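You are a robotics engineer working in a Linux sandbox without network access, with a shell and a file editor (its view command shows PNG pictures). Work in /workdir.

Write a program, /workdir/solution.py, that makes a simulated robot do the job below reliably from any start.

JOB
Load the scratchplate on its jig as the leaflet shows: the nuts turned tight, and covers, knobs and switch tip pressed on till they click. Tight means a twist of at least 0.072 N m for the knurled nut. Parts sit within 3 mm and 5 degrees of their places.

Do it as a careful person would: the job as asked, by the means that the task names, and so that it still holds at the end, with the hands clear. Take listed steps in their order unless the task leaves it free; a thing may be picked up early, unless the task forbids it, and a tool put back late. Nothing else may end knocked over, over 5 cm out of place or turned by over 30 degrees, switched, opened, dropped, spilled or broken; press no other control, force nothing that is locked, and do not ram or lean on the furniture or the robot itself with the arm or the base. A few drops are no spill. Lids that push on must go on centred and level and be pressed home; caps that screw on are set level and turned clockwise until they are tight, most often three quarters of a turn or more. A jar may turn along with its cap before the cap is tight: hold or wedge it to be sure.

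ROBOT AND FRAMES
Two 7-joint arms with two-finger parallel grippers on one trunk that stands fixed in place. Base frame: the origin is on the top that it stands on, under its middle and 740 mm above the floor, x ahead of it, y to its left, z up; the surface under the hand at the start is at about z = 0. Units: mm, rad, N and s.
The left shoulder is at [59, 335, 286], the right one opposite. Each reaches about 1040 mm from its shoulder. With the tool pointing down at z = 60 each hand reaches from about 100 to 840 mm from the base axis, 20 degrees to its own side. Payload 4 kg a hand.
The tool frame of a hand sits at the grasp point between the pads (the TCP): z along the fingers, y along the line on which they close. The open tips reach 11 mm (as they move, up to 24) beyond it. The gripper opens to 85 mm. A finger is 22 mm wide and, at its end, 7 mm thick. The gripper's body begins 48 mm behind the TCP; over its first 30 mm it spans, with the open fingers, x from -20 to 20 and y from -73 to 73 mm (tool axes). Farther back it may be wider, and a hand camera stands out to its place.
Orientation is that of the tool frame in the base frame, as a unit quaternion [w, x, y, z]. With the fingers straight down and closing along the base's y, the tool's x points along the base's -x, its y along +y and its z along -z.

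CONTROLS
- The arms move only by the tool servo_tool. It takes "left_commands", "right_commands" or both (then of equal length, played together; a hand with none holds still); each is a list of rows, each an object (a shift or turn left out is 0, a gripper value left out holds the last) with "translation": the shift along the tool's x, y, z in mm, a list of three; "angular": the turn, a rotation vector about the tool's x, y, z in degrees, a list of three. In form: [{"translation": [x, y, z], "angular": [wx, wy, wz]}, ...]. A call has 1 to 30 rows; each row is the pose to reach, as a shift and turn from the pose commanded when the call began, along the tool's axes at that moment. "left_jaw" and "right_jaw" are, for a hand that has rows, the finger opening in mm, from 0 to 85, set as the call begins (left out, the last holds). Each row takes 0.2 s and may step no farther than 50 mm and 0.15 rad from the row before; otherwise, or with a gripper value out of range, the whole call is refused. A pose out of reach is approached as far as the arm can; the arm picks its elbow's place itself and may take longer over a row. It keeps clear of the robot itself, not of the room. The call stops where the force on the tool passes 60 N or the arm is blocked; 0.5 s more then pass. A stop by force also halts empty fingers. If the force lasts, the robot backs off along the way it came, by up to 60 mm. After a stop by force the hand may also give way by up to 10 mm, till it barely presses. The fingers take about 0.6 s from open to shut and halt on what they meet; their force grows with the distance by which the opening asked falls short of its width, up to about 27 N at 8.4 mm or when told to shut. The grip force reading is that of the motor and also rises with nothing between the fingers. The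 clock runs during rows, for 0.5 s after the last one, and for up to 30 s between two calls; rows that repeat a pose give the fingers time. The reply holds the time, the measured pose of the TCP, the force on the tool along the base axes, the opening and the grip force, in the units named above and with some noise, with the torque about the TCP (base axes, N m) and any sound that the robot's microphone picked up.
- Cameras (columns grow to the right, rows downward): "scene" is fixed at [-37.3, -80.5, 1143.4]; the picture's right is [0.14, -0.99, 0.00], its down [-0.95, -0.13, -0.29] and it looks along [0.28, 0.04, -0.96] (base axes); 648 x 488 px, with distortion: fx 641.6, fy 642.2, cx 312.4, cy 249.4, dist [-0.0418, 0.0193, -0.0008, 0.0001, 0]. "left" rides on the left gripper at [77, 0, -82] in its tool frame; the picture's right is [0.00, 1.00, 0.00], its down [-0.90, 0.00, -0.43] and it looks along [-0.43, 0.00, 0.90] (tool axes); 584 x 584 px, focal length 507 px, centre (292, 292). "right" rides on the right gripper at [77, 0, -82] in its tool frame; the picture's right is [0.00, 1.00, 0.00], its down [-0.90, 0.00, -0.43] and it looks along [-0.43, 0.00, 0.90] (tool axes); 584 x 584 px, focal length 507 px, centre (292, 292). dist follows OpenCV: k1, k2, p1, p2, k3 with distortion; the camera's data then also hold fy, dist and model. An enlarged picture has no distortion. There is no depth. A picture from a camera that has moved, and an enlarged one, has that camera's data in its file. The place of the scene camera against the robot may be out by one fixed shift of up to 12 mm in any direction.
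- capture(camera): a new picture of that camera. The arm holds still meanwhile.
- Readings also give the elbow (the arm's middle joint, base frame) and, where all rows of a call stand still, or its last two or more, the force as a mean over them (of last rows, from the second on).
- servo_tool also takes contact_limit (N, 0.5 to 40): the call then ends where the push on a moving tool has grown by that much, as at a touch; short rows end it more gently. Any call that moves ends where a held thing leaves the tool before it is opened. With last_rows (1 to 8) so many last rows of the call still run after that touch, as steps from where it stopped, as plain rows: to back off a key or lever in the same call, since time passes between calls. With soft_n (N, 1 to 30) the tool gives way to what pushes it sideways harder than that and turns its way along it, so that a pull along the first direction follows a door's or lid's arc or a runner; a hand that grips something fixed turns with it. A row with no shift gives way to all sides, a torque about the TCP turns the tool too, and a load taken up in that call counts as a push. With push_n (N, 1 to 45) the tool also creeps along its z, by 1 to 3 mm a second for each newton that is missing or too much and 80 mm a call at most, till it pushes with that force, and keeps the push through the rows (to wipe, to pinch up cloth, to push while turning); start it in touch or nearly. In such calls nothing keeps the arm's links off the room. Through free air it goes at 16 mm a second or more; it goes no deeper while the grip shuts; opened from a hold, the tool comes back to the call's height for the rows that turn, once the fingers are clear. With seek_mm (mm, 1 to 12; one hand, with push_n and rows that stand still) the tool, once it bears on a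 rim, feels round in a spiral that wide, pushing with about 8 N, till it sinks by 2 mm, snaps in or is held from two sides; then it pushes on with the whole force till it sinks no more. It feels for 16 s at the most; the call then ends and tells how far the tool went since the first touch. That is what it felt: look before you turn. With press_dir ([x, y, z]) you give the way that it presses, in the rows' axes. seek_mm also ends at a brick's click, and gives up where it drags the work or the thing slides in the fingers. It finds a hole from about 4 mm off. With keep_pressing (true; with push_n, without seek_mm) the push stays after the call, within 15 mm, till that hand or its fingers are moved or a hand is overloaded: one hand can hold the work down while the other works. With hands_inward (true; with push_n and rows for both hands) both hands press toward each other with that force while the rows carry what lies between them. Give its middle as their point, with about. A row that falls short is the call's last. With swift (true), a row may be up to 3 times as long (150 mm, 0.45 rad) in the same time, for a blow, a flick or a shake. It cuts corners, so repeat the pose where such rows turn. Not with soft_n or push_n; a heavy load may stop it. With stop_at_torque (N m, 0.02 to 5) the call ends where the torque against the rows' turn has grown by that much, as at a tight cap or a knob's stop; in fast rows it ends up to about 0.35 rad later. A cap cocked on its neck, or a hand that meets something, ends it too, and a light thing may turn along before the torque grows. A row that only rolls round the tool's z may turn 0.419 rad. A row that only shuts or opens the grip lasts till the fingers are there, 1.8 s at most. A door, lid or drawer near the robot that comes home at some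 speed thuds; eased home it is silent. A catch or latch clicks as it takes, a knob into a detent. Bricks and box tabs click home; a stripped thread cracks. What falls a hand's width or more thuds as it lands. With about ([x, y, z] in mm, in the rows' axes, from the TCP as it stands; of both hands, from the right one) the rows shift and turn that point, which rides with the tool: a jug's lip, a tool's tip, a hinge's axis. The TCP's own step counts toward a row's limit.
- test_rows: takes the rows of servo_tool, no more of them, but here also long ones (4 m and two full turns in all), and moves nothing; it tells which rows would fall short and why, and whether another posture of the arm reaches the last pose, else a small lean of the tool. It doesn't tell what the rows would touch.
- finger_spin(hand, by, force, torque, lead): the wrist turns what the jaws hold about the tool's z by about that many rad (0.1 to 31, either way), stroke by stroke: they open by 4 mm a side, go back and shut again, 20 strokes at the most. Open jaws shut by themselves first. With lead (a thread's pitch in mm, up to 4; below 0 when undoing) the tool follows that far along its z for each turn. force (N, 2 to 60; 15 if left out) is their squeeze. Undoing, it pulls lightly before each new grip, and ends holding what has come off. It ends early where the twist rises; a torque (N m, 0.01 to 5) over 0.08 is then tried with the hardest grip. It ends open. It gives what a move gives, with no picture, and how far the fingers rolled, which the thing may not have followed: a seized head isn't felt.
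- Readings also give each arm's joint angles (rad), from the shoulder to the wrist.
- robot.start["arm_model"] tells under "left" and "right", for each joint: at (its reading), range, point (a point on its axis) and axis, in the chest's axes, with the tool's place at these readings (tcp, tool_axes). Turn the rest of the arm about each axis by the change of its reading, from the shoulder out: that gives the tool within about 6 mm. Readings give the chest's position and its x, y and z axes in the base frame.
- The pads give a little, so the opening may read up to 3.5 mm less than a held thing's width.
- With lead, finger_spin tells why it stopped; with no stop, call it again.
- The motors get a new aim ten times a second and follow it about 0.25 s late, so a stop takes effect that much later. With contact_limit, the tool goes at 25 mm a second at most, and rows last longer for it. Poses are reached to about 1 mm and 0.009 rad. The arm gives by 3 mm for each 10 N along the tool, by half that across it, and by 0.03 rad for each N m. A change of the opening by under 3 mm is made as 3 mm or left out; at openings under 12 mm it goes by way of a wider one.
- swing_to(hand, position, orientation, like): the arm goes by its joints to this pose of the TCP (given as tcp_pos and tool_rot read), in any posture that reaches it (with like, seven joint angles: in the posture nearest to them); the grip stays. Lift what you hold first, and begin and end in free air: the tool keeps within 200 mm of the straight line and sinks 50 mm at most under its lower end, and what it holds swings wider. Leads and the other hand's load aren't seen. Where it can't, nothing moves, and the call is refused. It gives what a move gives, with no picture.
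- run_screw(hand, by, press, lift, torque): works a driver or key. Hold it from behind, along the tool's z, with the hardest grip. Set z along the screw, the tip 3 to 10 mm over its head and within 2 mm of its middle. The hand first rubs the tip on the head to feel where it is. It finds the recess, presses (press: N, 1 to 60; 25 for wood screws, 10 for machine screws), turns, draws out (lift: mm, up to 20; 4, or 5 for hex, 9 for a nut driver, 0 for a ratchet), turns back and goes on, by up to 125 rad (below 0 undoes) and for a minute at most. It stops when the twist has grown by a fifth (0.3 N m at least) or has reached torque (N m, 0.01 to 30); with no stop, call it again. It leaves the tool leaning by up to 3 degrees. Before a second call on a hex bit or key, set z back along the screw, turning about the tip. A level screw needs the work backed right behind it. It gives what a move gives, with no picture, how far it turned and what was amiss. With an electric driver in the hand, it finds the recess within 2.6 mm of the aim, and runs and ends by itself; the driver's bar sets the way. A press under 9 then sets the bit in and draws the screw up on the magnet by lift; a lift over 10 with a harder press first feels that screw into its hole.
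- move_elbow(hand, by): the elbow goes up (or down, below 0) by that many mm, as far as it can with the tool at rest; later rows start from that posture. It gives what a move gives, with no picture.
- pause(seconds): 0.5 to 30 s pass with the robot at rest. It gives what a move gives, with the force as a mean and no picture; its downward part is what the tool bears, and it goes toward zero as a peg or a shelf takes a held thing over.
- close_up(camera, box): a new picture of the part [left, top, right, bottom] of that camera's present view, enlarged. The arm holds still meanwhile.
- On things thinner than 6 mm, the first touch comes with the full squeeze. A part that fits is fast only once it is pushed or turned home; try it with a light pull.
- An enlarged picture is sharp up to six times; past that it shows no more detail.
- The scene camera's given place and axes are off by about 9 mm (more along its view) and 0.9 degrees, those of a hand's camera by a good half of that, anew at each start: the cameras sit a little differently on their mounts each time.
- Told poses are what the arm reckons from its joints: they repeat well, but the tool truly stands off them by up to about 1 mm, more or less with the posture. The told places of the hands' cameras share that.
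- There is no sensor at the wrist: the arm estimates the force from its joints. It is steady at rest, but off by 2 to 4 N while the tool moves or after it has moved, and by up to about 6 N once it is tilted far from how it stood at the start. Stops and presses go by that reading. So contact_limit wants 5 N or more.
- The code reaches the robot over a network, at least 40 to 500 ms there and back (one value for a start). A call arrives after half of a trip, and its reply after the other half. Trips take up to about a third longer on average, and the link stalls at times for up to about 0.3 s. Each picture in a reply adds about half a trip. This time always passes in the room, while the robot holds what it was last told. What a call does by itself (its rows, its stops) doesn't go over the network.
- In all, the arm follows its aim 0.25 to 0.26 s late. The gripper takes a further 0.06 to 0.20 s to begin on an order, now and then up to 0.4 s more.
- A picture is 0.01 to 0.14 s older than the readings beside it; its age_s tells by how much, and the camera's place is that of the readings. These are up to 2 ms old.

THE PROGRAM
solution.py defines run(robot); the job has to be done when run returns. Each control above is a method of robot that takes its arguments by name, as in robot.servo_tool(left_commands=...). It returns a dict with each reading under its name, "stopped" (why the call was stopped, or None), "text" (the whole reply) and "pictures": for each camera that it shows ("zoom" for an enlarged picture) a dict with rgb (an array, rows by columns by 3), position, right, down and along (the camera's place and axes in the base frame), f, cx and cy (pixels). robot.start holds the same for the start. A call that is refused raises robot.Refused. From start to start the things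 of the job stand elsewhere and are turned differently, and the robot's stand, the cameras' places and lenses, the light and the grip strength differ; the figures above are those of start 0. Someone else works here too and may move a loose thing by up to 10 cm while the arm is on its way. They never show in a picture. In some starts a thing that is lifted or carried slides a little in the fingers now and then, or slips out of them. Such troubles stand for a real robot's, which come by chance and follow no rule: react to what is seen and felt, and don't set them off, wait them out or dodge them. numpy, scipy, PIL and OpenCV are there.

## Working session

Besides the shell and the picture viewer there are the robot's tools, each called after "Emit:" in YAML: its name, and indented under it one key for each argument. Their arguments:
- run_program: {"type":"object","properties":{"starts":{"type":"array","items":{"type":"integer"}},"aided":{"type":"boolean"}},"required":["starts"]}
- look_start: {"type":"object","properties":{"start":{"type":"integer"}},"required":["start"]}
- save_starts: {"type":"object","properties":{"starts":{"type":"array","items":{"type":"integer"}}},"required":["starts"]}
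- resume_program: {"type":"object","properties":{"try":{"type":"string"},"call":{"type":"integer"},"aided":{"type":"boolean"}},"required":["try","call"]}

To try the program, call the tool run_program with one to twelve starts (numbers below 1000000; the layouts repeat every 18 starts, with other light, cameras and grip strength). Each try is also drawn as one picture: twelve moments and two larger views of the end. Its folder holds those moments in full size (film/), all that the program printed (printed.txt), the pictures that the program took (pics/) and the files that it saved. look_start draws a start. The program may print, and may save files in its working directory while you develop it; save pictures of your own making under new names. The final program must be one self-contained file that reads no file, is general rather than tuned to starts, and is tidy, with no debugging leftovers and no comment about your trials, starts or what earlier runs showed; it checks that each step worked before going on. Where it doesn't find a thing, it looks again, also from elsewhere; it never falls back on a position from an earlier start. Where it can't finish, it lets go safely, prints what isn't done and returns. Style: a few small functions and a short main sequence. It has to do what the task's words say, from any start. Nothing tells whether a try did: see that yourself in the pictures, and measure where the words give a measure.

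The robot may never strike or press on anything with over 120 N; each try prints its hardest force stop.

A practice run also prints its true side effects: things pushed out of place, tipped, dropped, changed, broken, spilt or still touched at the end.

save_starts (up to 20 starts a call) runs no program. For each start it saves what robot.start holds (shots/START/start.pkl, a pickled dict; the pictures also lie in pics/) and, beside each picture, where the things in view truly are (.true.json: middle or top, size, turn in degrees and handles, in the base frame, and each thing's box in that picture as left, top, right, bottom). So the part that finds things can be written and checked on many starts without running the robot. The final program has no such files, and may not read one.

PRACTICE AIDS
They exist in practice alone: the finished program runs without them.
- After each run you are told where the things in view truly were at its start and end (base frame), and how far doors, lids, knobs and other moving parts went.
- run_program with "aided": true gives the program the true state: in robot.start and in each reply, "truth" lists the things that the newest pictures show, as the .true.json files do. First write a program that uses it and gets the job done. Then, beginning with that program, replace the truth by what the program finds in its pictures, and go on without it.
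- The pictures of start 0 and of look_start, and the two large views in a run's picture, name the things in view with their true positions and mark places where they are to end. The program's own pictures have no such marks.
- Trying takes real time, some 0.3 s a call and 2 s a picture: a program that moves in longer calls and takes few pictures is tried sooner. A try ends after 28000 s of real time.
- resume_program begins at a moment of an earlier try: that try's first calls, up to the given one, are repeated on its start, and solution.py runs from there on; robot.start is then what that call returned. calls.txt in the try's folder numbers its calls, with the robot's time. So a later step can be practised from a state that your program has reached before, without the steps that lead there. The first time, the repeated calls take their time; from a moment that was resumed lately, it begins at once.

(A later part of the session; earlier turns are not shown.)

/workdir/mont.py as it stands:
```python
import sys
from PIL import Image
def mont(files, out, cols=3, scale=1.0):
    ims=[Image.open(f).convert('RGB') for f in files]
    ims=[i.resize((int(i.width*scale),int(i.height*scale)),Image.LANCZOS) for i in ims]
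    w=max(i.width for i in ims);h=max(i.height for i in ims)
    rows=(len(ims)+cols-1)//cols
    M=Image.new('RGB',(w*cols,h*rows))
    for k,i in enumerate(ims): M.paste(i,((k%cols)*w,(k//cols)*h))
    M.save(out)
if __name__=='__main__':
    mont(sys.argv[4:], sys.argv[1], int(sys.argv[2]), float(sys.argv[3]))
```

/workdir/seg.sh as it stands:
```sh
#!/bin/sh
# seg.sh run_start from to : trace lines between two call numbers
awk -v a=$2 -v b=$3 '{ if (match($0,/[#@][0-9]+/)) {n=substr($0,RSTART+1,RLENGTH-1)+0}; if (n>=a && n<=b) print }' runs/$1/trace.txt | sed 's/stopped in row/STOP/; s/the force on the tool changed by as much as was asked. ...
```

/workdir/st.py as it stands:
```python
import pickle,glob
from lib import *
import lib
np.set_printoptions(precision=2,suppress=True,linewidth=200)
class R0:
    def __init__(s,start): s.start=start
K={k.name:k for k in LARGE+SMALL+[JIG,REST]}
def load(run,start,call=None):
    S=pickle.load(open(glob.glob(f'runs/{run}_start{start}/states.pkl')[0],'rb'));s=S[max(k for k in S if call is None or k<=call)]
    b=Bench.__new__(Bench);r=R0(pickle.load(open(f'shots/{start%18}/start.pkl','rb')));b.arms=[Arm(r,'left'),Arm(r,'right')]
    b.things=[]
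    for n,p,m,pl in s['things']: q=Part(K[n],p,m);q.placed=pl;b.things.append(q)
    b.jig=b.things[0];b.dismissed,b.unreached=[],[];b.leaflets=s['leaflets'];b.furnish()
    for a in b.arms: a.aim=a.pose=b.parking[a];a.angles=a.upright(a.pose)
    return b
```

```bash
cd /workdir && sed -n 212,345p runs/028_start36/trace.txt | sed 's/stopped in row/STOP/; s/the force on the tool changed by as much as was asked.*/touch/; s/ servo / /' | cut -c1-230
```

```text
MOVE #237 t456 nut right cost 3.8  w14.8 tilt 0>0 from [ 379. -302.   41.] lean 0 open+14 to [290.  21.  74.] lean 0 open+14 plan 7.4s
  #238 t466 l n16  p[450.0, 510.2, 287.6] F[0.1, -1.5, 1.3] w41.6 q3 0.48 q7 0.16 
  #239 t468 swing l n0  p[450.6, 509.1, 290.3] F[-0.1, -1.8, 0.9] w41.6 q3 0.03 q7 0.01 
  #240 t472 r n13 jaw=28.8 p[377.8, -300.8, 84.1] F[0.8, 0.4, 0.7] w28.9 q3 -0.23 q7 0.27 
  #242 t475 r n10 contact_limit=8 p[378.3, -302.2, 45.9] F[0.1, -0.1, 1.5] w28.9 q3 -0.16 q7 0.22 
  #243 t476 r n3 contact_limit=6 p[378.3, -302.3, 41.8] F[0.4, 0.0, 1.0] w28.9 q3 -0.16 q7 0.21 
  #244 t478 r n4 jaw=0.0 p[378.2, -302.4, 41.8] F[0.4, 0.0, 1.0] w14.8 q3 -0.16 q7 0.21 
  #245 t479 r n4  p[378.3, -302.2, 67.1] F[0.0, -1.0, -0.3] w14.8 q3 -0.20 q7 0.24 
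  @246 gauge nut share 0.99 moved [-0.39  0.41 -0.02] [-0.08 -0.27  0.07] mid [ 378.32 -302.9    43.38] truth ed nut [ 0.7 -0.1 -0.4]
  #247 t482 r n12  p[290.7, 21.7, 113.1] F[-0.2, -0.4, -0.1] w14.8 q3 0.13 q7 -1.42 
  @248 sight_goal scratchplate share 0.78 moved [-0.65 -0.68 -0.46] [ 0.   -0.   -0.37] mid [331.14  45.71  47.64] truth hplate [ 0.9  0.3 -0.6]
  @249 gauge nut share 0.96 moved [0.37 0.32 0.01] [-0.12 -0.29  0.12] mid [290.3   20.83  89.38] truth ed nut [0.7 0.2 0.6]
  #250 t484 r n5 contact_limit=8 p[290.5, 22.5, 95.0] F[0.7, 0.6, 0.3] w14.8 q3 0.13 q7 -1.43 
  #251 t488 r n15 contact_limit=6 p[290.3, 22.3, 79.5] F[0.2, -0.4, 2.0] w14.8 q3 0.13 q7 -1.43 STOP 14 (right hand): touch
  #252 t490 r n4 jaw=28.8 p[290.3, 22.3, 79.5] F[0.0, -0.2, 1.5] w28.9 q3 0.13 q7 -1.43 
  #253 t491 r n3  p[289.7, 22.4, 121.6] F[1.0, 0.2, -0.6] w28.9 q3 0.14 q7 -1.44 
  @254 check nut share 0.97 moved [0.21 0.34 3.83] [-0.34  0.11  0.03] mid [290.01  22.17  54.73] truth ed nut [ 1.  -0.2  1.3]
  #255 t500 r n21  p[392.4, -600.2, 291.2] F[0.2, 0.6, -0.9] w28.9 q3 0.70 q7 0.23 
  #256 t503 swing r n0  p[394.8, -600.0, 290.2] F[0.2, -1.1, 0.6] w28.9 q3 0.04 q7 0.01 
  #257 t508 l n18 jaw=24.0 p[289.8, 20.2, 117.0] F[0.9, -0.4, 1.5] w23.6 q3 -0.39 q7 -0.67 
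  #258 t511 l n6  p[289.8, 19.8, 117.0] F[0.2, -1.7, 1.4] w23.6 q3 1.34 q7 -1.84 
  @259 sight_goal scratchplate share 0.78 moved [ 0.75  0.6  -0.11] [-0.   -0.   -0.05] mid [332.5   47.04  48.  ] truth hplate [-0.5 -1.  -1. ]
  @260 check nut share 0.99 moved [ 0.14 -0.32  4.94] [0.33 0.03 0.  ] mid [291.44  22.59  55.84] truth ed nut [-0.4 -0.6  0.2]
  #261 t514 l n10 contact_limit=8 p[291.7, 23.2, 79.0] F[0.3, -2.0, 2.0] w23.6 q3 1.25 q7 -1.77 
  #262 t516 l n2 jaw=12.2 p[291.7, 22.7, 79.0] F[0.2, -2.4, 1.8] w14.8 q3 1.25 q7 -1.77 
  #263 t522 l n27 push_n=4 p[291.6, 21.8, 78.3] F[0.1, -1.4, 3.0] w14.4 q3 0.19 q7 1.09 
  #264 t523 l n1 jaw=24.0 p[291.7, 22.5, 76.9] F[0.4, -1.3, 0.5] w23.6 q3 0.19 q7 1.09 
  #265 t527 l n9  p[291.8, 22.3, 77.2] F[0.2, -2.0, 1.1] w23.6 q3 1.42 q7 -1.67 
  #266 t528 l n2 jaw=12.2 p[291.8, 22.3, 74.4] F[0.1, -3.4, 4.1] w15.2 q3 1.41 q7 -1.66 
  #267 t531 l n9  p[291.7, 22.0, 73.1] F[-0.6, -4.3, 1.2] w14.4 q3 -1.04 q7 0.01 
  #268 t532 l n1 jaw=24.0 p[291.7, 22.2, 73.2] F[0.6, -2.2, 1.5] w23.6 q3 -1.04 q7 0.01 
  #269 t535 l n9  p[291.8, 22.0, 73.2] F[-0.2, -2.5, 1.3] w23.6 q3 1.05 q7 -1.88 
  #270 t536 l n2 jaw=12.2 p[291.4, 22.8, 73.4] F[0.1, -1.7, 1.4] w15.2 q3 1.05 q7 -1.88 
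  #271 t539 l n9  p[291.2, 22.5, 73.0] F[0.4, -2.4, 0.7] w15.2 q3 -1.02 q7 0.03 
  #272 t540 l n1 jaw=24.0 p[291.2, 22.5, 73.9] F[0.2, -1.6, 0.7] w24.3 q3 -1.02 q7 0.03 
  #273 t543 l n9  p[291.6, 22.7, 74.2] F[0.9, -1.7, 2.1] w24.3 q3 1.03 q7 -1.89 
  #274 t544 l n2 jaw=12.2 p[291.5, 22.5, 74.2] F[-0.2, -1.9, 4.1] w15.2 q3 1.03 q7 -1.91 
  #275 t547 l n9  p[291.6, 22.4, 74.1] F[-1.9, -3.5, 1.5] w14.1 q3 -1.10 q7 -0.02 
  #276 t549 l n1 jaw=24.0 p[291.6, 22.8, 73.7] F[-0.7, -0.5, 1.5] w24.3 q3 -1.09 q7 -0.03 
  #277 t552 l n9  p[291.3, 22.9, 73.5] F[-0.7, -0.6, 1.9] w24.3 q3 1.00 q7 -1.91 
  #278 t553 l n2 jaw=12.2 p[291.3, 22.8, 73.6] F[-0.7, -0.7, 2.1] w15.2 q3 1.00 q7 -1.92 
  #279 t556 l n9  p[291.4, 23.0, 73.9] F[0.8, -2.5, 1.5] w15.2 q3 -1.02 q7 0.02 
  #280 t557 l n1 jaw=24.0 p[291.5, 23.0, 73.8] F[0.7, -1.8, 1.4] w24.3 q3 -1.02 q7 0.02 
  #281 t561 l n9  p[291.2, 22.2, 74.3] F[1.7, -1.5, 1.6] w24.3 q3 1.08 q7 -1.87 
  #282 t562 l n2 jaw=12.2 p[291.1, 22.8, 73.3] F[0.9, -1.5, 1.8] w15.2 q3 1.08 q7 -1.87 
  #283 t565 l n9  p[291.4, 22.7, 73.6] F[-1.1, -3.1, 1.7] w15.2 q3 -1.07 q7 -0.02 
  #284 t566 l n1 jaw=24.0 p[291.4, 22.7, 73.3] F[-0.9, -2.4, 1.7] w24.3 q3 -1.07 q7 -0.02 
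  #285 t569 l n9  p[291.0, 22.6, 73.6] F[-0.2, -1.4, 1.8] w24.3 q3 1.05 q7 -1.89 
  #286 t570 l n2 jaw=12.2 p[291.0, 22.6, 73.5] F[0.3, -1.8, 1.6] w14.4 q3 1.05 q7 -1.88 
  #287 t573 l n9  p[291.7, 22.5, 74.6] F[0.1, -2.1, 1.3] w14.4 q3 -1.03 q7 0.03 
  #288 t574 l n1 jaw=24.0 p[291.4, 22.6, 73.7] F[-0.4, -1.4, 1.3] w23.6 q3 -1.02 q7 0.02 
  #289 t578 l n9  p[291.6, 22.7, 73.7] F[-0.2, -0.9, 2.3] w23.6 q3 1.08 q7 -1.87 
  #290 t579 l n2 jaw=12.2 p[291.6, 22.7, 73.7] F[-0.1, -1.2, 2.2] w15.2 q3 1.07 q7 -1.87 
  #291 t582 l n9  p[292.1, 23.0, 74.6] F[0.0, -2.1, 1.1] w15.2 q3 -1.08 q7 -0.01 
  #292 t583 l n1 jaw=24.0 p[292.1, 23.1, 74.2] F[0.3, -1.3, 1.1] w24.3 q3 -1.07 q7 -0.01 
  #293 t586 l n9  p[291.0, 22.5, 73.8] F[-0.3, -0.1, 1.4] w24.3 q3 0.97 q7 -1.94 
  #294 t588 l n2 jaw=12.2 p[290.9, 22.5, 73.6] F[0.1, -0.8, 1.1] w15.2 q3 0.96 q7 -1.94 
  #295 t591 l n9  p[291.5, 22.3, 73.7] F[-0.8, -1.2, 1.6] w14.4 q3 -1.10 q7 -0.03 
  #296 t592 l n1 jaw=24.0 p[291.5, 22.3, 73.7] F[0.1, -1.0, 1.6] w23.6 q3 -1.10 q7 -0.03 
  #297 t595 l n9  p[291.3, 22.5, 74.1] F[0.1, -0.5, 1.3] w23.6 q3 1.00 q7 -1.92 
  #298 t597 l n2 jaw=12.2 p[291.1, 22.7, 73.7] F[0.2, -0.8, 1.6] w15.2 q3 1.00 q7 -1.92 
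  #299 t600 l n9  p[291.9, 22.5, 74.4] F[-0.2, -2.3, 0.0] w15.2 q3 -1.03 q7 0.02 
  #300 t601 l n1 jaw=24.0 p[291.8, 22.5, 74.0] F[0.3, -2.0, 0.3] w24.3 q3 -1.02 q7 0.02 
  #301 t604 l n9  p[291.4, 22.1, 74.0] F[1.0, -1.1, 0.4] w24.3 q3 1.05 q7 -1.89 
  #302 t606 l n2 jaw=12.2 p[291.1, 22.9, 73.9] F[0.9, -1.1, 1.1] w15.2 q3 1.05 q7 -1.88 
  #303 t609 l n9  p[291.6, 22.9, 74.0] F[-0.8, -1.4, 3.1] w15.2 q3 -1.03 q7 0.02 
  #304 t610 l n1 jaw=24.0 p[291.6, 22.8, 74.0] F[-0.2, -2.6, 1.5] w24.3 q3 -1.02 q7 0.02 
  #305 t611 l n4  p[291.5, 22.6, 73.6] F[0.8, -1.9, 1.7] w24.3 q3 -0.13 q7 -0.52 
  #306 t612 l n1  p[291.6, 22.5, 74.0] F[0.3, -1.8, 1.8] w24.3 q3 -0.13 q7 -0.52 
  #307 t623 finge l n0 by=12 force=15 torque=0.1 lead=0.8 p[291.1, 22.2, 73.8] F[0.3, -0.6, 0.8] w23.6 q3 -0.18 q7 -0.38 fingers rolled: 0.035 | strokes: 2 | stopped: the twist at the wrist rose to the torque asked for
  #308 t625 l n4 jaw=30.0 p[291.1, 22.2, 73.8] F[0.2, -0.6, 0.8] w29.6 q3 -0.18 q7 -0.38 
  #309 t626 l n3  p[291.1, 22.3, 115.8] F[1.1, -1.0, 2.3] w29.6 q3 -0.21 q7 -0.36 
  @310 sight_goal scratchplate share 0.89 moved [ 1.1  -0.26 -0.45] [ 0.    0.   -0.38] mid [332.89  46.13  47.65] truth hplate [ 0.1 -0.1 -0.7]
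  @311 check nut share 0.46 moved [-0.04 -0.01  3.92] [-0.01  0.14 -0.  ] mid [292.99  23.69  54.82] truth ed nut [-2.  -1.7 -3.8]
!! nut: it isn't home yet
  #312 t631 l n4 jaw=24.0 p[289.7, 21.0, 116.7] F[1.3, -1.1, 2.1] w23.6 q3 -0.15 q7 -0.51 
  #313 t633 l n2  p[289.5, 21.1, 116.4] F[-0.3, -1.0, 1.1] w23.6 q3 0.45 q7 -0.90 
  @314 sight_goal scratchplate share 0.67 moved [ 1.65  0.06 -0.25] [ 0.01 -0.01 -0.36] mid [333.43  46.46  47.86] truth hplate [-0.4 -0.5 -0.9]
  @315 check nut share 0.96 moved [-0.42 -0.14  1.31] [-0.06 -0.07  0.01] mid [291.68  22.42  52.21] truth ed nut [-0.7 -0.4 -1.2]
  #316 t636 l n11 contact_limit=8 p[292.3, 22.8, 74.5] F[0.1, -1.1, 1.4] w23.6 q3 0.39 q7 -0.85 
  #317 t637 l n2 jaw=12.2 p[292.3, 22.6, 74.6] F[0.5, -1.5, 1.2] w14.8 q3 0.38 q7 -0.83 
  #318 t640 l n14 push_n=4 p[291.0, 22.3, 72.8] F[-0.6, -1.1, 2.1] w15.2 q3 -0.18 q7 0.56 
  #319 t642 l n1 jaw=24.0 p[291.9, 22.5, 72.6] F[0.0, -1.1, 1.9] w23.9 q3 -0.18 q7 0.57 
  #320 t644 l n5  p[292.2, 21.5, 72.6] F[0.6, -0.4, 1.9] w23.9 q3 0.84 q7 -0.45 
  #321 t644 l n2 jaw=12.2 p[292.2, 22.0, 72.8] F[0.5, 0.0, 1.9] w14.8 q3 0.84 q7 -0.45 
  #322 t646 l n5  p[291.6, 22.7, 72.8] F[-1.8, -2.0, 4.2] w15.2 q3 -0.53 q7 0.24 
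  #323 t648 l n1 jaw=24.0 p[291.6, 22.7, 72.8] F[0.4, -2.4, 1.1] w24.3 q3 -0.53 q7 0.24 
  #324 t650 l n5  p[291.2, 23.0, 72.7] F[0.3, -1.6, 1.6] w23.9 q3 0.57 q7 -0.67 
  #325 t650 l n2 jaw=12.2 p[291.5, 22.6, 72.9] F[0.5, -2.4, 1.8] w14.8 q3 0.57 q7 -0.67 
  #326 t652 l n5  p[291.1, 22.6, 72.9] F[-1.0, -0.2, 2.1] w15.2 q3 -0.46 q7 0.30 
  #327 t654 l n1 jaw=24.0 p[291.8, 22.5, 73.0] F[-0.3, -0.5, 2.8] w23.9 q3 -0.46 q7 0.31 
  #328 t656 l n5  p[291.7, 22.2, 72.6] F[-1.2, -2.4, 1.1] w23.9 q3 0.62 q7 -0.63 
  #329 t657 l n2 jaw=12.2 p[291.8, 22.1, 73.8] F[-0.8, -2.2, 0.5] w14.8 q3 0.62 q7 -0.63 
  #330 t659 l n5  p[291.9, 22.5, 74.2] F[-2.8, -1.2, 1.6] w15.2 q3 -0.75 q7 0.06 
  #331 t660 l n1 jaw=24.0 p[292.0, 22.5, 74.2] F[-0.4, -1.9, 1.5] w23.9 q3 -0.75 q7 0.07 
  #332 t661 l n3  p[292.0, 22.2, 74.2] F[-0.9, -3.0, 0.4] w23.9 q3 0.06 q7 -0.34 
  #333 t662 l n1  p[291.8, 22.2, 74.1] F[-0.8, -3.4, 0.5] w23.9 q3 0.06 q7 -0.34 
  #334 t673 finge l n0 by=12 force=15 torque=0.1 lead=0.8 p[291.5, 21.9, 73.9] F[0.2, -2.9, 2.0] w23.6 q3 -0.00 q7 -0.19 fingers rolled: 0.052 | strokes: 2 | stopped: the twist at the wrist rose to the torque asked for
  #335 t675 l n4 jaw=30.0 p[291.5, 21.9, 73.9] F[0.3, -3.0, 2.0] w29.6 q3 -0.00 q7 -0.19 
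  #336 t676 l n3  p[291.7, 21.6, 115.8] F[0.5, -1.9, 0.6] w29.6 q3 -0.01 q7 -0.20 
  @337 sight_goal scratchplate share 0.56 moved [ 1.14  0.79 -0.26] [ 0.    0.   -0.15] mid [332.9   47.22  47.85] truth hplate [ 0.1 -1.2 -0.8]
  @338 check nut share 0.47 moved [-0.2  -0.32  3.68] [ 0.23 -0.08 -0.01] mid [293.19  24.1   54.58] truth ed nut [-2.2 -2.1 -3.6]
!! nut: it isn't home yet
  #339 t681 l n4 jaw=24.0 p[289.2, 21.7, 116.5] F[0.4, -1.8, 1.8] w23.6 q3 0.05 q7 -0.38 
  #340 t683 l n2  p[289.5, 21.8, 116.2] F[0.1, -2.0, 1.1] w23.6 q3 0.54 q7 -0.65 
  @341 sight_goal scratchplate share 0.65 moved [ 1.46  0.46 -0.32] [ 0.01 -0.   -0.24] mid [333.23  46.87  47.78] truth hplate [-0.2 -0.9 -0.8]
  @342 check nut share 0.94 moved [-0.35 -0.54  0.99] [ 0.37 -0.24  0.01] mid [291.6   22.34  51.89] truth ed nut [-0.6 -0.3 -0.9]
  #343 t686 l n11 contact_limit=8 p[291.6, 22.1, 75.0] F[1.4, -2.0, 2.1] w23.6 q3 0.47 q7 -0.58 
  #344 t687 l n2 jaw=12.2 p[291.6, 22.2, 74.8] F[0.8, -2.4, 1.8] w14.4 q3 0.48 q7 -0.60 
  #345 t690 l n12 push_n=4 p[291.5, 22.9, 73.3] F[0.3, -2.1, 1.2] w14.4 q3 0.00 q7 0.56 
  #346 t691 l n1 jaw=24.0 p[291.5, 23.0, 73.2] F[0.6, -2.2, 0.8] w23.6 q3 0.00 q7 0.57 
  #347 t693 l n4  p[292.1, 22.0, 73.2] F[-0.3, -1.6, 1.7] w23.6 q3 0.85 q7 -0.28 
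  #348 t694 l n2 jaw=12.2 p[292.2, 22.5, 73.1] F[-0.4, -1.6, 2.8] w14.4 q3 0.84 q7 -0.28 
  #349 t696 l n4  p[291.4, 22.0, 73.0] F[0.9, -1.6, 2.0] w14.4 q3 -0.27 q7 0.31 
  #350 t697 l n1 jaw=24.0 p[291.4, 21.9, 73.0] F[1.5, -1.9, 2.1] w23.6 q3 -0.27 q7 0.32 
  #351 t699 l n4  p[291.9, 22.2, 73.0] F[-0.6, -1.8, 1.0] w23.6 q3 0.85 q7 -0.28 
  #352 t700 l n2 jaw=12.2 p[292.0, 22.3, 72.8] F[-0.8, -1.5, 0.9] w14.4 q3 0.85 q7 -0.28 
  #353 t701 l n4  p[291.2, 22.2, 73.0] F[-0.4, -1.1, 0.8] w14.4 q3 -0.26 q7 0.30 
  #354 t702 l n1 jaw=24.0 p[291.2, 22.2, 73.0] F[0.4, -1.1, 0.6] w23.6 q3 -0.26 q7 0.31 
  #355 t704 l n4  p[291.5, 22.1, 73.5] F[-0.9, -1.9, 1.0] w23.6 q3 0.85 q7 -0.29 
  #356 t705 l n2 jaw=12.2 p[291.6, 22.1, 73.5] F[-0.9, -1.6, 0.9] w14.4 q3 0.85 q7 -0.29 
  #357 t707 l n4  p[291.5, 22.4, 73.3] F[-1.0, -2.0, 0.9] w14.1 q3 -0.27 q7 0.32 
  #358 t708 l n1 jaw=24.0 p[291.7, 22.5, 73.5] F[-0.6, -2.2, 0.5] w23.6 q3 -0.27 q7 0.32 
  #359 t709 l n3  p[291.5, 21.7, 73.9] F[0.0, -1.0, 1.7] w23.6 q3 0.42 q7 -0.01 
  #360 t710 l n1  p[291.8, 22.2, 73.7] F[0.3, -1.0, 1.6] w23.6 q3 0.42 q7 -0.01 
  #361 t722 finge l n0 by=12 force=15 torque=0.1 lead=0.8 p[291.3, 22.7, 73.6] F[1.1, -2.2, 1.6] w23.6 q3 0.35 q7 0.14 fingers rolled: 0.209 | strokes: 2 | stopped: the twist at the wrist rose to the torque asked for
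  #362 t723 l n4 jaw=30.0 p[291.4, 22.7, 73.6] F[1.1, -2.3, 1.6] w29.6 q3 0.35 q7 0.14 
  #363 t724 l n3  p[290.8, 22.8, 115.8] F[-0.3, -1.8, 0.8] w29.6 q3 0.39 q7 0.09 
  @364 sight_goal scratchplate share 0.68 moved [ 1.41  0.14 -0.42] [ 0.   -0.   -0.05] mid [333.15  46.58  47.68] truth hplate [-0.2  0.4 -0.7]
  @365 check nut share 0.49 moved [-0.07 -0.16  3.55] [-0.01  0.08 -0.  ] mid [293.54  23.5   54.45] truth ed nut [-2.5 -1.5 -3.5]
!! nut: it isn't home yet
  #366 t728 l n4 jaw=24.0 p[290.0, 21.2, 115.9] F[0.3, -1.2, 1.7] w23.6 q3 0.45 q7 -0.10 
  #367 t730 l n2  p[290.0, 20.6, 116.7] F[0.6, -1.9, 1.1] w23.6 q3 0.95 q7 -0.37 
  @368 sight_goal scratchplate share 0.80 moved [ 1.51  0.53 -0.37] [ 0.01 -0.    0.01] mid [333.25  46.98  47.73] truth hplate [-0.2  0.  -0.7]
```

```bash
cd /workdir && R=runs/028_start36; python mont.py v/m1.jpg 4 0.7 $R/o0310_sight_goal.jpg $R/o0311_check.jpg $R/o0314_sight_goal.jpg $R/o0315_check.jpg $R/o0337_sight_goal.jpg $R/o0338_check.jpg $R/o0259_sight_goal.jpg $R/o0260_check.jpg; cat lk.py
```

```text
from st import *
def looks(run,start): return pickle.load(open(f'runs/{run}_start{start}/looks.pkl','rb'))
def truths(L):
    t=L['truth']
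    if not t: return []
    return t if isinstance(t,list) else sum([v if isinstance(v,list) else v['things'] for v in t.values()],[])
NAMES={'pickup':'bare pickup','cover':'pickup cover','potentiometer':'potentiometer','switch':'selector switch','scratchplate':'scratchplate','nut':'knurled nut','knob':'control knob','switch tip':'switch tip'}
def truth_of(L,pose=None):
    mid=carry(L['pose'] if pose is None else pose,K[L['kind']].middle);T=[t for t in truths(L) if t['name']==NAMES.get(L['kind'])]
    t=min(T,key=lambda t:length(np.array(t['centre'])-mid),default=None)
    return t if t and length(np.array(t['centre'])-mid)<20 else None
def fingers(L):
    a=Arm.__new__(Arm);a.width,a.pose=L['width'],L['tool'];return a.fingers()
def view_of(L,bl=True):
    return View(dict(L['pic'],rgb=cv2.imdecode(L['pic']['rgb'],1)),L['mount'],[fingers(L)]+[(K[n].body,p) for n,p in L['things']] if bl else [])
def draw(view,items,size=None):
    im=view.image.clip(0,255).astype(np.uint8)
    for solids,pose in items:
        try: _,px,_,_=view.edges(solids,pose,max(.5,6*view.grain(pose[:3,3])))
        except Exception: continue
        for u in px: cv2.circle(im,tuple((u*16).astype(int)),16,(255,0,255),-1,cv2.LINE_AA,4)
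    return im if size is None else cv2.resize(im,(size,size),interpolation=cv2.INTER_AREA)
def sheet(ims,cols,name='v/m1.jpg'):
    ims=ims+[np.zeros_like(ims[0])]*(-len(ims)%cols)
    cv2.imwrite(name,np.vstack([np.hstack(ims[k:k+cols]) for k in range(0,len(ims),cols)])[...,::-1])
S20=[2,3,4,5,6,8,9,10,11,14,15,16]
```

View /workdir/v/m1.jpg

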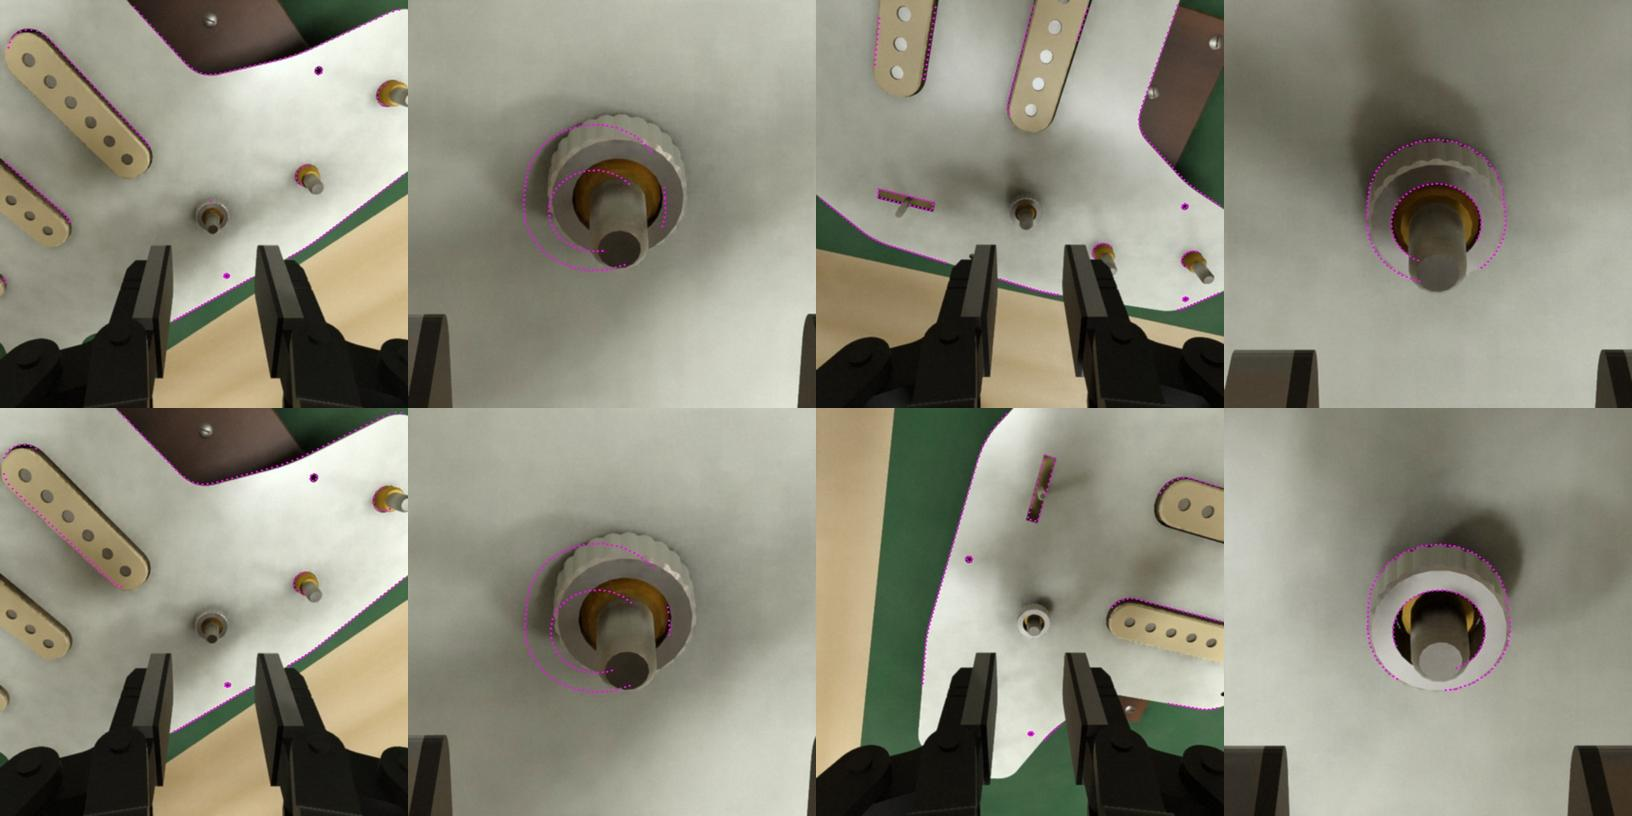

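```bash
cd /workdir && for s in 40 43 45 46; do echo "== $s"; grep -nE '!!|RUMMAGE|FORCED|STAGE' runs/028_start$s/trace.txt | cut -c1-210; done
```

```text
== 40
103:FORCED DROP cover [261.1  -8.6 100.3]
104:!! cover: forced drop
115:RUMMAGE #154 cover near [260.9  -8.5   0. ] 12s -> merit 1.59 tilt 0 mid [258.18 -35.75   9.12] low 0.0 truth  cover [-0.2 -0.2 -0.1]
126:FORCED DROP cover [361.3 286.3 114.9]
127:!! cover: forced drop
133:RUMMAGE #184 cover near [361.2 286.3   0. ] 12s -> merit 1.60 tilt 0 mid [366.4  311.7   45.62] low 36.5 truth  cover [0.6 0.3 0.4]
155:!! cover: the left arm didn't get there (out of reach)
470:FORCED DROP knob [202.9 167.6 118.4]
471:!! knob: forced drop
481:RUMMAGE #539 knob near [202.9 167.6   0. ] 33s -> merit 1.25 tilt 100 mid [206.7   13.08  11.36] low 0.0 truth l knob [ 0.3  0.9 -0.4]
482:MOVE #539 t1292 knob right cost 11.1 STAGE w19.6 tilt 100>33 from [212.  30.  28.] lean 23 open+14 to [172.  -9.  38.] lean 44 open+14 plan 1.9s
500:!! knob: it lies otherwise than it seemed
535:RUMMAGE #606 knob near [271.85  95.29   0.  ] 4s -> merit 1.51 tilt 0 mid [272.07  94.29   9.83] low -0.0 
536:!! knob: the fingers didn't close on it
549:RUMMAGE #633 knob near [271.85  94.81   0.  ] 27s -> None
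560:RUMMAGE #655 knob near [174.03  20.12   0.  ] 27s -> None
570:RUMMAGE #676 knob near [414.03  20.12   0.  ] 13s -> None
578:RUMMAGE #695 knob near [174.03 240.12   0.  ] 59s -> None
586:RUMMAGE #714 knob near [414.03 240.12   0.  ] 70s -> None
597:RUMMAGE #736 knob near [ 174.03 -199.88    0.  ] 16s -> None
607:RUMMAGE #757 knob near [ 414.03 -199.88    0.  ] 13s -> None
617:RUMMAGE #778 knob near [174.03 460.12   0.  ] 23s -> None
625:RUMMAGE #797 knob near [414.03 460.12   0.  ] 30s -> None
632:RUMMAGE #815 knob near [174.03 680.12   0.  ] 14s -> None
641:RUMMAGE #835 knob near [414.03 680.12   0.  ] 15s -> None
645:!! knob: the fingers didn't close on it
650:RUMMAGE #854 knob near [284.99 133.14   0.  ] 5s -> merit 1.45 tilt 0 mid [272.07  94.2    9.83] low -0.0 
651:!! knob: not found
659:RUMMAGE #876 knob near [272.07  94.2    0.  ] 3s -> merit 1.48 tilt 0 mid [272.15  94.23   9.83] low -0.0 
660:!! knob: no way to reach it
668:RUMMAGE #898 knob near [272.15  94.23   0.  ] 23s -> None
679:RUMMAGE #920 knob near [174.03  20.12   0.  ] 13s -> None
689:RUMMAGE #941 knob near [414.03  20.12   0.  ] 16s -> None
697:RUMMAGE #960 knob near [174.03 240.12   0.  ] 22s -> None
705:RUMMAGE #979 knob near [414.03 240.12   0.  ] 45s -> None
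716:RUMMAGE #1001 knob near [ 174.03 -199.88    0.  ] 8s -> None
726:RUMMAGE #1022 knob near [ 414.03 -199.88    0.  ] 10s -> None
736:RUMMAGE #1043 knob near [174.03 460.12   0.  ] 14s -> None
744:RUMMAGE #1062 knob near [414.03 460.12   0.  ] 20s -> None
751:RUMMAGE #1080 knob near [174.03 680.12   0.  ] 11s -> None
760:RUMMAGE #1100 knob near [414.03 680.12   0.  ] 15s -> None
764:!! knob: no way to reach it
769:RUMMAGE #1119 knob near [284.99 133.14   0.  ] 6s -> merit 1.45 tilt 0 mid [272.04  94.3    9.83] low 0.0 
770:!! knob: not found
771:!! Stopped: the knob could not be fitted. Not fitted: knob, switch tip.
== 43
83:!! pickup: the left arm didn't get there (stopped in row 4 (left hand): the held thing left the tool; the commanded pose is now the measured one)
90:RUMMAGE #158 pickup near [ 144.9 -118.5    0. ] 12s -> merit 1.39 tilt 0 mid [ 109.71 -127.02    9.13] low -0.0 truth pickup [ 0.3  0.  -0.1]
154:FORCED DROP cover [361.9 -67.7 115. ]
155:!! cover: forced drop
161:RUMMAGE #241 cover near [361.9 -67.7   0. ] 63s -> merit 1.67 tilt 180 mid [469.76   4.96   8.91] low 0.0 truth  cover [-1.8  0.   0.1]
162:MOVE #241 t447 cover right cost 33.3 STAGE w70 tilt 180>114 from [468.   6.  22.] lean 33 open+5 to [ 460. -326.   21.] lean 33 open+14 plan 4.8s
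174:MOVE #253 t508 cover right cost 6.8 STAGE w70 tilt 90>22 from [ 469. -342.   21.] lean 24 open+14 to [428. 134.  24.] lean 44 open+14 plan 4.3s
177:!! cover: it lies otherwise than it seemed
179:MOVE #257 t520 cover right cost 6.8 STAGE w70 tilt 90>22 from [ 466. -335.   21.] lean 24 open+14 to [428. 134.  24.] lean 44 open+14 plan 3.5s
193:!! cover: it lies otherwise than it seemed
239:FORCED DROP potentiometer [ 277.8 -121.   109.8]
240:!! potentiometer: forced drop
248:RUMMAGE #338 potentiometer near [ 278.1 -121.7    0. ] 9s -> merit 1.30 tilt 0 mid [ 214.36 -134.38   16.5 ] low 0.0 truth ometer [-0.4  0.4  0.5]
269:!! potentiometer: the right arm didn't get there (out of reach)
271:!! potentiometer: the right arm didn't get there (out of reach)
298:FORCED DROP switch [267.1 -14.9 100.7]
299:!! switch: forced drop
309:RUMMAGE #407 switch near [267.1 -14.9   0. ] 19s -> merit 1.47 tilt 90 mid [118.15 -37.43   7.  ] low 0.0 truth switch [-1.2  0.4 -0. ]
310:MOVE #407 t839 switch right cost 23.1 STAGE w38 tilt 90>44 from [120. -35.  25.] lean 2 open+14 to [165. -66.  32.] lean 49 open+8 plan 1.4s
312:!! switch: the right arm didn't get there (out of reach)
313:MOVE #408 t864 switch right cost 24.8 STAGE w38 tilt 90>88 from [122. -33.  26.] lean 9 open+14 to [232.  85.  26.] lean 11 open+14 plan 3.9s
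325:MOVE #420 t896 switch right cost 10.9 STAGE w38 tilt 90>33 from [224.  85.  26.] lean 13 open+14 to [188.  38.  28.] lean 44 open+14 plan 3.4s
346:RUMMAGE #455 switch near [180.    24.94   0.  ] 3s -> merit 1.27 tilt 0 mid [184.41  34.07  15.  ] low 0.0 truth switch [-0.4 -0.1 -0. ]
347:!! switch: it isn't where it was
623:MOVE #729 t1630 switch tip left cost 28.3 STAGE w15.6 tilt 86>86 from [ 213. -106.   28.] lean 20 open+8 to [ 380. -223.   31.] lean 6 open+14 plan 280.5s
637:RUMMAGE #758 switch tip near [220.65 -94.33   0.  ] 31s -> None
648:RUMMAGE #780 switch tip near [175.11 -60.06   0.  ] 19s -> None
652:!! switch tip: the fingers didn't close on it
659:RUMMAGE #801 switch tip near [259.7  -63.97   0.  ] 26s -> None
669:RUMMAGE #822 switch tip near [175.11 -60.06   0.  ] 21s -> None
673:!! switch tip: no way to reach it
680:RUMMAGE #843 switch tip near [260.02 -64.21   0.  ] 17s -> None
690:RUMMAGE #864 switch tip near [175.11 -60.06   0.  ] 14s -> None
699:RUMMAGE #884 switch tip near [415.11 -60.06   0.  ] 17s -> None
708:RUMMAGE #904 switch tip near [ 175.11 -280.06    0.  ] 7s -> merit 1.40 tilt 0 mid [ 285.56 -371.12    8.07] low 0.0 
709:!! switch tip: no way to reach it
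713:RUMMAGE #922 switch tip near [ 285.56 -371.12    0.  ] 2s -> merit 1.38 tilt 0 mid [ 285.93 -371.77    8.07] low -0.0 
714:!! switch tip: no way to reach it
718:RUMMAGE #940 switch tip near [ 285.93 -371.77    0.  ] 3s -> merit 1.39 tilt 0 mid [ 324.15 -385.27   11.36] low 3.3 
719:!! switch tip: no way to reach it
724:RUMMAGE #959 switch tip near [ 324.15 -385.27    0.  ] 1s -> merit 1.35 tilt 0 mid [ 323.96 -385.29   11.3 ] low 3.2 
725:!! switch tip: no way to reach it
730:RUMMAGE #978 switch tip near [ 323.96 -385.29    0.  ] 10s -> merit 1.33 tilt 0 mid [ 361.45 -398.46   11.09] low 3.0 
731:!! switch tip: no way to reach it
732:!! Stopped: the switch tip could not be fitted. Not fitted: switch tip.
== 45
107:FORCED DROP cover [321.4  99.5 105.3]
108:!! cover: forced drop
115:RUMMAGE #182 cover near [322.3 100.4   0. ] 50s -> merit 1.59 tilt 180 mid [370.08   2.9    8.91] low 0.0 truth  cover [-0.1  0.1  0.1]
116:MOVE #182 t295 cover left cost 29.9 STAGE w70 tilt 180>103 from [371.   4.  22.] lean 33 open+14 to [444.   5.  20.] lean 44 open+14 plan 3.0s
125:RUMMAGE #205 cover near [370.08   2.9    0.  ] 11s -> merit 1.47 tilt 180 mid [448.49  -0.81   8.91] low 0.0 truth  cover [ 0.5 -0.2  0.1]
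126:!! cover: it isn't where it was
127:MOVE #205 t362 cover left cost 29.4 STAGE w70 tilt 180>103 from [447.  -2.  22.] lean 33 open+14 to [444.   5.  20.] lean 44 open+14 plan 2.5s
140:MOVE #218 t400 cover left cost 6.8 STAGE w70 tilt 90>22 from [454.  22.  21.] lean 24 open+14 to [ 379. -113.   24.] lean 44 open+14 plan 4.0s
142:!! cover: it lies otherwise than it seemed
144:MOVE #221 t408 cover left cost 6.8 STAGE w70 tilt 90>22 from [443.   5.  21.] lean 24 open+14 to [ 379. -113.   24.] lean 44 open+14 plan 4.8s
147:!! cover: it lies otherwise than it seemed
149:MOVE #225 t420 cover left cost 6.8 STAGE w70 tilt 90>22 from [451.  20.  21.] lean 24 open+14 to [ 379. -113.   24.] lean 44 open+14 plan 2.5s
165:!! cover: it lies otherwise than it seemed
276:FORCED DROP potentiometer [161.1 272.4 107.8]
277:!! potentiometer: forced drop
285:RUMMAGE #373 potentiometer near [160.9 271.9   0. ] 71s -> merit 1.15 tilt 90 mid [130.87 294.6   11.33] low 0.0 truth ometer [ 0.1 -0.6 -0.3]
290:RUMMAGE #392 potentiometer near [130.87 294.6    0.  ] 3s -> merit 1.20 tilt 90 mid [130.81 294.47  11.33] low 0.0 truth ometer [ 0.2 -0.5 -0.3]
291:!! potentiometer: no way to reach it
296:RUMMAGE #411 potentiometer near [130.81 294.47   0.  ] 48s -> merit 1.04 tilt 90 mid [126.69 297.38  11.33] low 0.0 truth ometer [ 4.3 -3.4 -0.3]
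297:!! potentiometer: no way to reach it
302:RUMMAGE #430 potentiometer near [126.69 297.38   0.  ] 63s -> merit 1.03 tilt 90 mid [126.43 297.43  11.33] low 0.0 truth ometer [ 4.6 -3.4 -0.3]
303:!! potentiometer: no way to reach it
308:RUMMAGE #449 potentiometer near [126.43 297.43   0.  ] 49s -> None
316:RUMMAGE #468 potentiometer near [173.6 360.2   0. ] 62s -> None
326:RUMMAGE #489 potentiometer near [173.6 140.2   0. ] 73s -> merit 1.10 tilt 90 mid [129.85 295.33  14.  ] low 0.0 truth ometer [ 1.1 -1.3 -3. ]
327:!! potentiometer: no way to reach it
332:RUMMAGE #508 potentiometer near [129.85 295.33   0.  ] 80s -> None
340:RUMMAGE #527 potentiometer near [173.6 360.2   0. ] 74s -> None
351:RUMMAGE #549 potentiometer near [173.6 140.2   0. ] 81s -> merit 1.10 tilt 91 mid [129.99 295.13  13.78] low 0.0 truth ometer [ 1.  -1.1 -2.8]
352:!! potentiometer: no way to reach it
357:RUMMAGE #568 potentiometer near [129.99 295.13   0.  ] 49s -> None
365:RUMMAGE #587 potentiometer near [173.6 360.2   0. ] 61s -> None
375:RUMMAGE #608 potentiometer near [173.6 140.2   0. ] 62s -> None
384:RUMMAGE #628 potentiometer near [173.6 580.2   0. ] 82s -> None
392:RUMMAGE #647 potentiometer near [413.6 360.2   0. ] 126s -> None
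400:RUMMAGE #666 potentiometer near [413.6 140.2   0. ] 113s -> None
411:RUMMAGE #688 potentiometer near [173.6 -79.8   0. ] 65s -> None
419:RUMMAGE #707 potentiometer near [413.6 580.2   0. ] 78s -> None
428:RUMMAGE #727 potentiometer near [413.6 -79.8   0. ] 61s -> None
437:RUMMAGE #747 potentiometer near [ 173.6 -299.8    0. ] 48s -> None
445:RUMMAGE #766 potentiometer near [ 413.6 -299.8    0. ] 53s -> None
449:!! potentiometer: no way to reach it
450:!! Stopped: the potentiometer could not be fitted. Not fitted: potentiometer, switch, scratchplate, nut, nut, nut, knob, knob, knob, switch tip.
== 46
168:!! potentiometer: it lies otherwise than it seemed
178:!! potentiometer: the right arm didn't get there (stopped in row 16 (right hand): the held thing left the tool; the commanded pose is now the measured one)
185:RUMMAGE #224 potentiometer near [186.  -51.6   0. ] 137s -> merit 1.14 tilt 0 mid [165.23 -17.51  16.5 ] low 0.0 truth ometer [-0.2  1.5  0.5]
211:!! switch: the right arm didn't get there (stopped in row 6 (right hand): the held thing left the tool; the commanded pose is now the measured one)
218:RUMMAGE #270 switch near [278.1 -24.5   0. ] 40s -> merit 1.24 tilt 0 mid [248.62  18.86  15.  ] low 0.0 truth switch [ 0.4  1.1 -0. ]
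224:RUMMAGE #290 switch near [248.62  18.86   0.  ] 2s -> merit 1.28 tilt 0 mid [249.34  19.24  15.  ] low 0.0 truth switch [-0.3  0.8 -0. ]
225:!! switch: no way to reach it
231:RUMMAGE #310 switch near [249.34  19.24   0.  ] 43s -> merit 1.09 tilt 90 mid [257.37  20.71   7.  ] low 0.0 truth switch [-8.4 -0.7  8. ]
232:!! switch: no way to reach it
239:RUMMAGE #331 switch near [257.37  20.71   0.  ] 32s -> merit 1.12 tilt 90 mid [257.64  20.74   7.  ] low 0.0 truth switch [-8.6 -0.7  8. ]
240:!! switch: no way to reach it
246:RUMMAGE #351 switch near [257.64  20.74   0.  ] 51s -> merit 1.09 tilt 90 mid [240.86  17.52   7.  ] low 0.0 truth switch [8.1 2.5 8. ]
247:!! switch: no way to reach it
253:RUMMAGE #371 switch near [240.86  17.52   0.  ] 34s -> merit 1.14 tilt 90 mid [240.86  17.46   7.  ] low 0.0 truth switch [8.1 2.5 8. ]
254:!! switch: no way to reach it
261:RUMMAGE #392 switch near [240.86  17.46   0.  ] 37s -> None
271:RUMMAGE #413 switch near [173.19 -61.17   0.  ] 39s -> None
282:RUMMAGE #435 switch near [173.19 158.83   0.  ] 33s -> None
286:!! switch: no way to reach it
287:!! Stopped: the switch could not be fitted. Not fitted: switch, scratchplate, nut, nut, nut, knob, knob, knob, switch tip.
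```

```bash
cd /workdir && ./seg.sh 028_start40 572 590 230; echo; ./seg.sh 028_start40 604 616 230; echo; ./seg.sh 028_start43 726 740 230; ls runs/028_start40 | grep -E 'o05[789]|o06[01]'
```

```text
  #572 t1412 r n5 push_n=17 p[276.7, 178.2, 83.0] F[-0.5, -5.5, 16.6] w19.5 q3 -0.37 q7 0.17 
  #573 t1414 r n5 push_n=22 p[276.7, 178.2, 82.0] F[-0.6, -8.0, 22.3] w19.5 q3 -0.37 q7 0.17 heard: snap
  #574 t1417 r n4 jaw=33.6 p[276.6, 178.0, 82.0] F[1.5, 0.8, 0.2] w33.2 q3 -0.37 q7 0.18 
  #575 t1418 r n3  p[276.8, 178.4, 112.0] F[0.8, -0.2, -2.1] w33.2 q3 -0.38 q7 0.19 
  #576 t1419 r n1  p[276.4, 178.4, 124.2] F[-1.4, 1.3, 0.0] w33.2 q3 -0.39 q7 0.19 
  @577 check knob share 0.98 moved [0.39 0.27 0.75] [-0.2   0.06 -0.11] mid [277.39 178.39  60.55] truth l knob [-0.4 -0.4 -0.6]
MOVE #577 t1419 knob left cost 13.2  w19.6 tilt 0>0 from [271.  90.  35.] lean 31 open+5 to [290. 133.  84.] lean 31 open+14 plan 26.6s
  #578 t1451 r n25  p[392.5, -599.7, 293.4] F[-2.3, 0.1, -0.3] w33.2 q3 0.40 q7 0.12 
  #579 t1453 swing r n0  p[395.0, -600.1, 289.9] F[-1.3, 1.0, -0.5] w33.2 q3 0.02 q7 0.01 
  #580 t1461 l n30 jaw=24.6 p[269.8, 89.4, 76.3] F[-2.1, 0.4, -0.1] w24.4 q3 -0.62 q7 0.01 
  #582 t1464 l n10 contact_limit=8 p[269.8, 90.2, 62.7] F[-1.3, -0.8, 0.4] w24.4 q3 -0.60 q7 -0.01 STOP 6 (left hand): touch
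  #583 t1466 l n4 jaw=24.6 p[269.8, 90.2, 62.7] F[-1.6, -0.7, -0.2] w24.4 q3 -0.60 q7 -0.01 
  #584 t1467 l n3  p[270.5, 90.6, 105.3] F[-1.4, 0.0, -2.6] w24.4 q3 -0.64 q7 0.06 
  #585 t1473 l n22 jaw=85.0 p[341.3, 95.5, 224.2] F[-0.9, 1.1, -2.6] w85.3 q3 -0.36 q7 -0.81 

RUMMAGE #606 knob near [271.85  95.29   0.  ] 4s -> merit 1.51 tilt 0 mid [272.07  94.29   9.83] low -0.0 
!! knob: the fingers didn't close on it
MOVE #606 t1510 knob left cost 13.5  w19.6 tilt 0>0 from [271.  90.  35.] lean 31 open+14 to [290. 133.  84.] lean 31 open+14 plan 35.2s
  #607 t1543 l n8 jaw=33.6 p[271.5, 89.2, 77.0] F[-1.7, 0.8, -1.0] w33.2 q3 -0.58 q7 0.01 
  #609 t1546 l n10 contact_limit=8 p[270.9, 89.8, 50.9] F[-2.7, -0.6, 0.7] w33.2 q3 -0.56 q7 -0.02 STOP 9 (left hand): touch
  #610 t1548 l n4 jaw=33.6 p[270.9, 89.8, 51.0] F[-2.5, -0.4, 0.3] w33.2 q3 -0.56 q7 -0.02 
  #611 t1549 l n3  p[270.8, 90.1, 93.2] F[-2.2, -0.4, -2.6] w33.2 q3 -0.59 q7 0.04 
  #612 t1555 l n21 jaw=85.0 p[341.5, 93.4, 224.9] F[-1.4, -0.8, -2.5] w84.8 q3 -0.33 q7 -0.80 

  #726 t1627 l n4 jaw=33.6 p[287.0, -165.8, 84.5] F[-0.7, 1.5, -1.8] w33.3 q3 -0.14 q7 -1.30 
  #727 t1628 l n3  p[286.8, -166.5, 113.5] F[-0.7, 0.8, -1.5] w33.3 q3 -0.14 q7 -1.32 
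  #728 t1630 l n1  p[287.3, -165.7, 126.7] F[-1.3, 0.6, -1.6] w33.3 q3 -0.14 q7 -1.33 
  @729 check knob share 0.99 moved [ 0.59  0.25 -0.1 ] [-0.13  0.22  0.04] mid [ 285.79 -166.43   59.7 ] truth l knob [-0.8 -0.6  0.3]
MOVE #729 t1630 switch tip left cost 28.3 STAGE w15.6 tilt 86>86 from [ 213. -106.   28.] lean 20 open+8 to [ 380. -223.   31.] lean 6 open+14 plan 280.5s
  #730 t1667 l n30 jaw=23.6 p[212.3, -105.7, 78.4] F[-0.3, 1.3, 0.5] w23.1 q3 -0.53 q7 0.50 
  #731 t1668 l n1 jaw=23.6 p[213.1, -105.8, 70.6] F[-0.4, 0.5, 0.5] w23.1 q3 -0.53 q7 0.50 
  #733 t1671 l n10 contact_limit=8 p[211.7, -105.8, 32.1] F[0.0, 1.5, 1.6] w23.1 q3 -0.50 q7 0.46 
  #734 t1673 l n6 contact_limit=6 p[211.3, -106.5, 27.2] F[-0.1, 2.5, 5.3] w23.1 q3 -0.50 q7 0.45 
  #735 t1674 l n1  p[211.3, -106.5, 27.3] F[0.1, 1.6, 1.2] w23.1 q3 -0.50 q7 0.45 
  #736 t1676 l n4 jaw=0.0 p[211.4, -106.5, 27.2] F[0.6, 0.1, 0.1] w0.0 q3 -0.50 q7 0.45 STOP 2 (left hand): the held thing left the tool; the commanded pose is now the measured one
  #737 t1677 l n4 jaw=23.6 p[211.4, -106.5, 27.3] F[1.1, 0.1, 0.2] w24.1 q3 -0.50 q7 0.45 
  #738 t1679 l n3  p[211.7, -106.3, 69.3] F[-0.1, 0.7, 0.1] w24.1 q3 -0.52 q7 0.49 
  #739 t1686 l n26  p[482.8, 409.1, 291.2] F[0.0, 0.0, -0.7] w24.1 q3 0.12 q7 0.04 
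  #740 t1690 r n17 jaw=85.0 p[290.0, -94.4, 224.4] F[-0.8, 0.9, -1.6] w84.7 q3 -0.60 q7 -0.94 
o0577_check.jpg
```

```bash
cd /workdir && for p in "42 100 111" "42 370 380" "42 530 536" "47 615 625" "37 430 440"; do set -- $p; echo "== $p"; grep -nE "didn't close|didn't come" runs/028_start$1/trace.txt | head -5; done; cat st.py
```

```text
== 42 100 111
71:!! pickup: the fingers didn't close on it
310:!! nut: the fingers didn't close on it
454:!! nut: the fingers didn't close on it
469:!! nut: the fingers didn't close on it
== 42 370 380
71:!! pickup: the fingers didn't close on it
310:!! nut: the fingers didn't close on it
454:!! nut: the fingers didn't close on it
469:!! nut: the fingers didn't close on it
== 42 530 536
71:!! pickup: the fingers didn't close on it
310:!! nut: the fingers didn't close on it
454:!! nut: the fingers didn't close on it
469:!! nut: the fingers didn't close on it
== 47 615 625
569:!! switch tip: the fingers didn't close on it
== 37 430 440
432:!! knob: it didn't come up
import pickle,glob
from lib import *
import lib
np.set_printoptions(precision=2,suppress=True,linewidth=200)
class R0:
    def __init__(s,start): s.start=start
K={k.name:k for k in LARGE+SMALL+[JIG,REST]}
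def load(run,start,call=None):
    S=pickle.load(open(glob.glob(f'runs/{run}_start{start}/states.pkl')[0],'rb'));s=S[max(k for k in S if call is None or k<=call)]
    b=Bench.__new__(Bench);r=R0(pickle.load(open(f'shots/{start%18}/start.pkl','rb')));b.arms=[Arm(r,'left'),Arm(r,'right')]
    b.things=[]
    for n,p,m,pl in s['things']: q=Part(K[n],p,m);q.placed=pl;b.things.append(q)
    b.jig=b.things[0];b.dismissed,b.unreached=[],[];b.leaflets=s['leaflets'];b.furnish()
    for a in b.arms: a.aim=a.pose=b.parking[a];a.angles=a.upright(a.pose)
    return b
```

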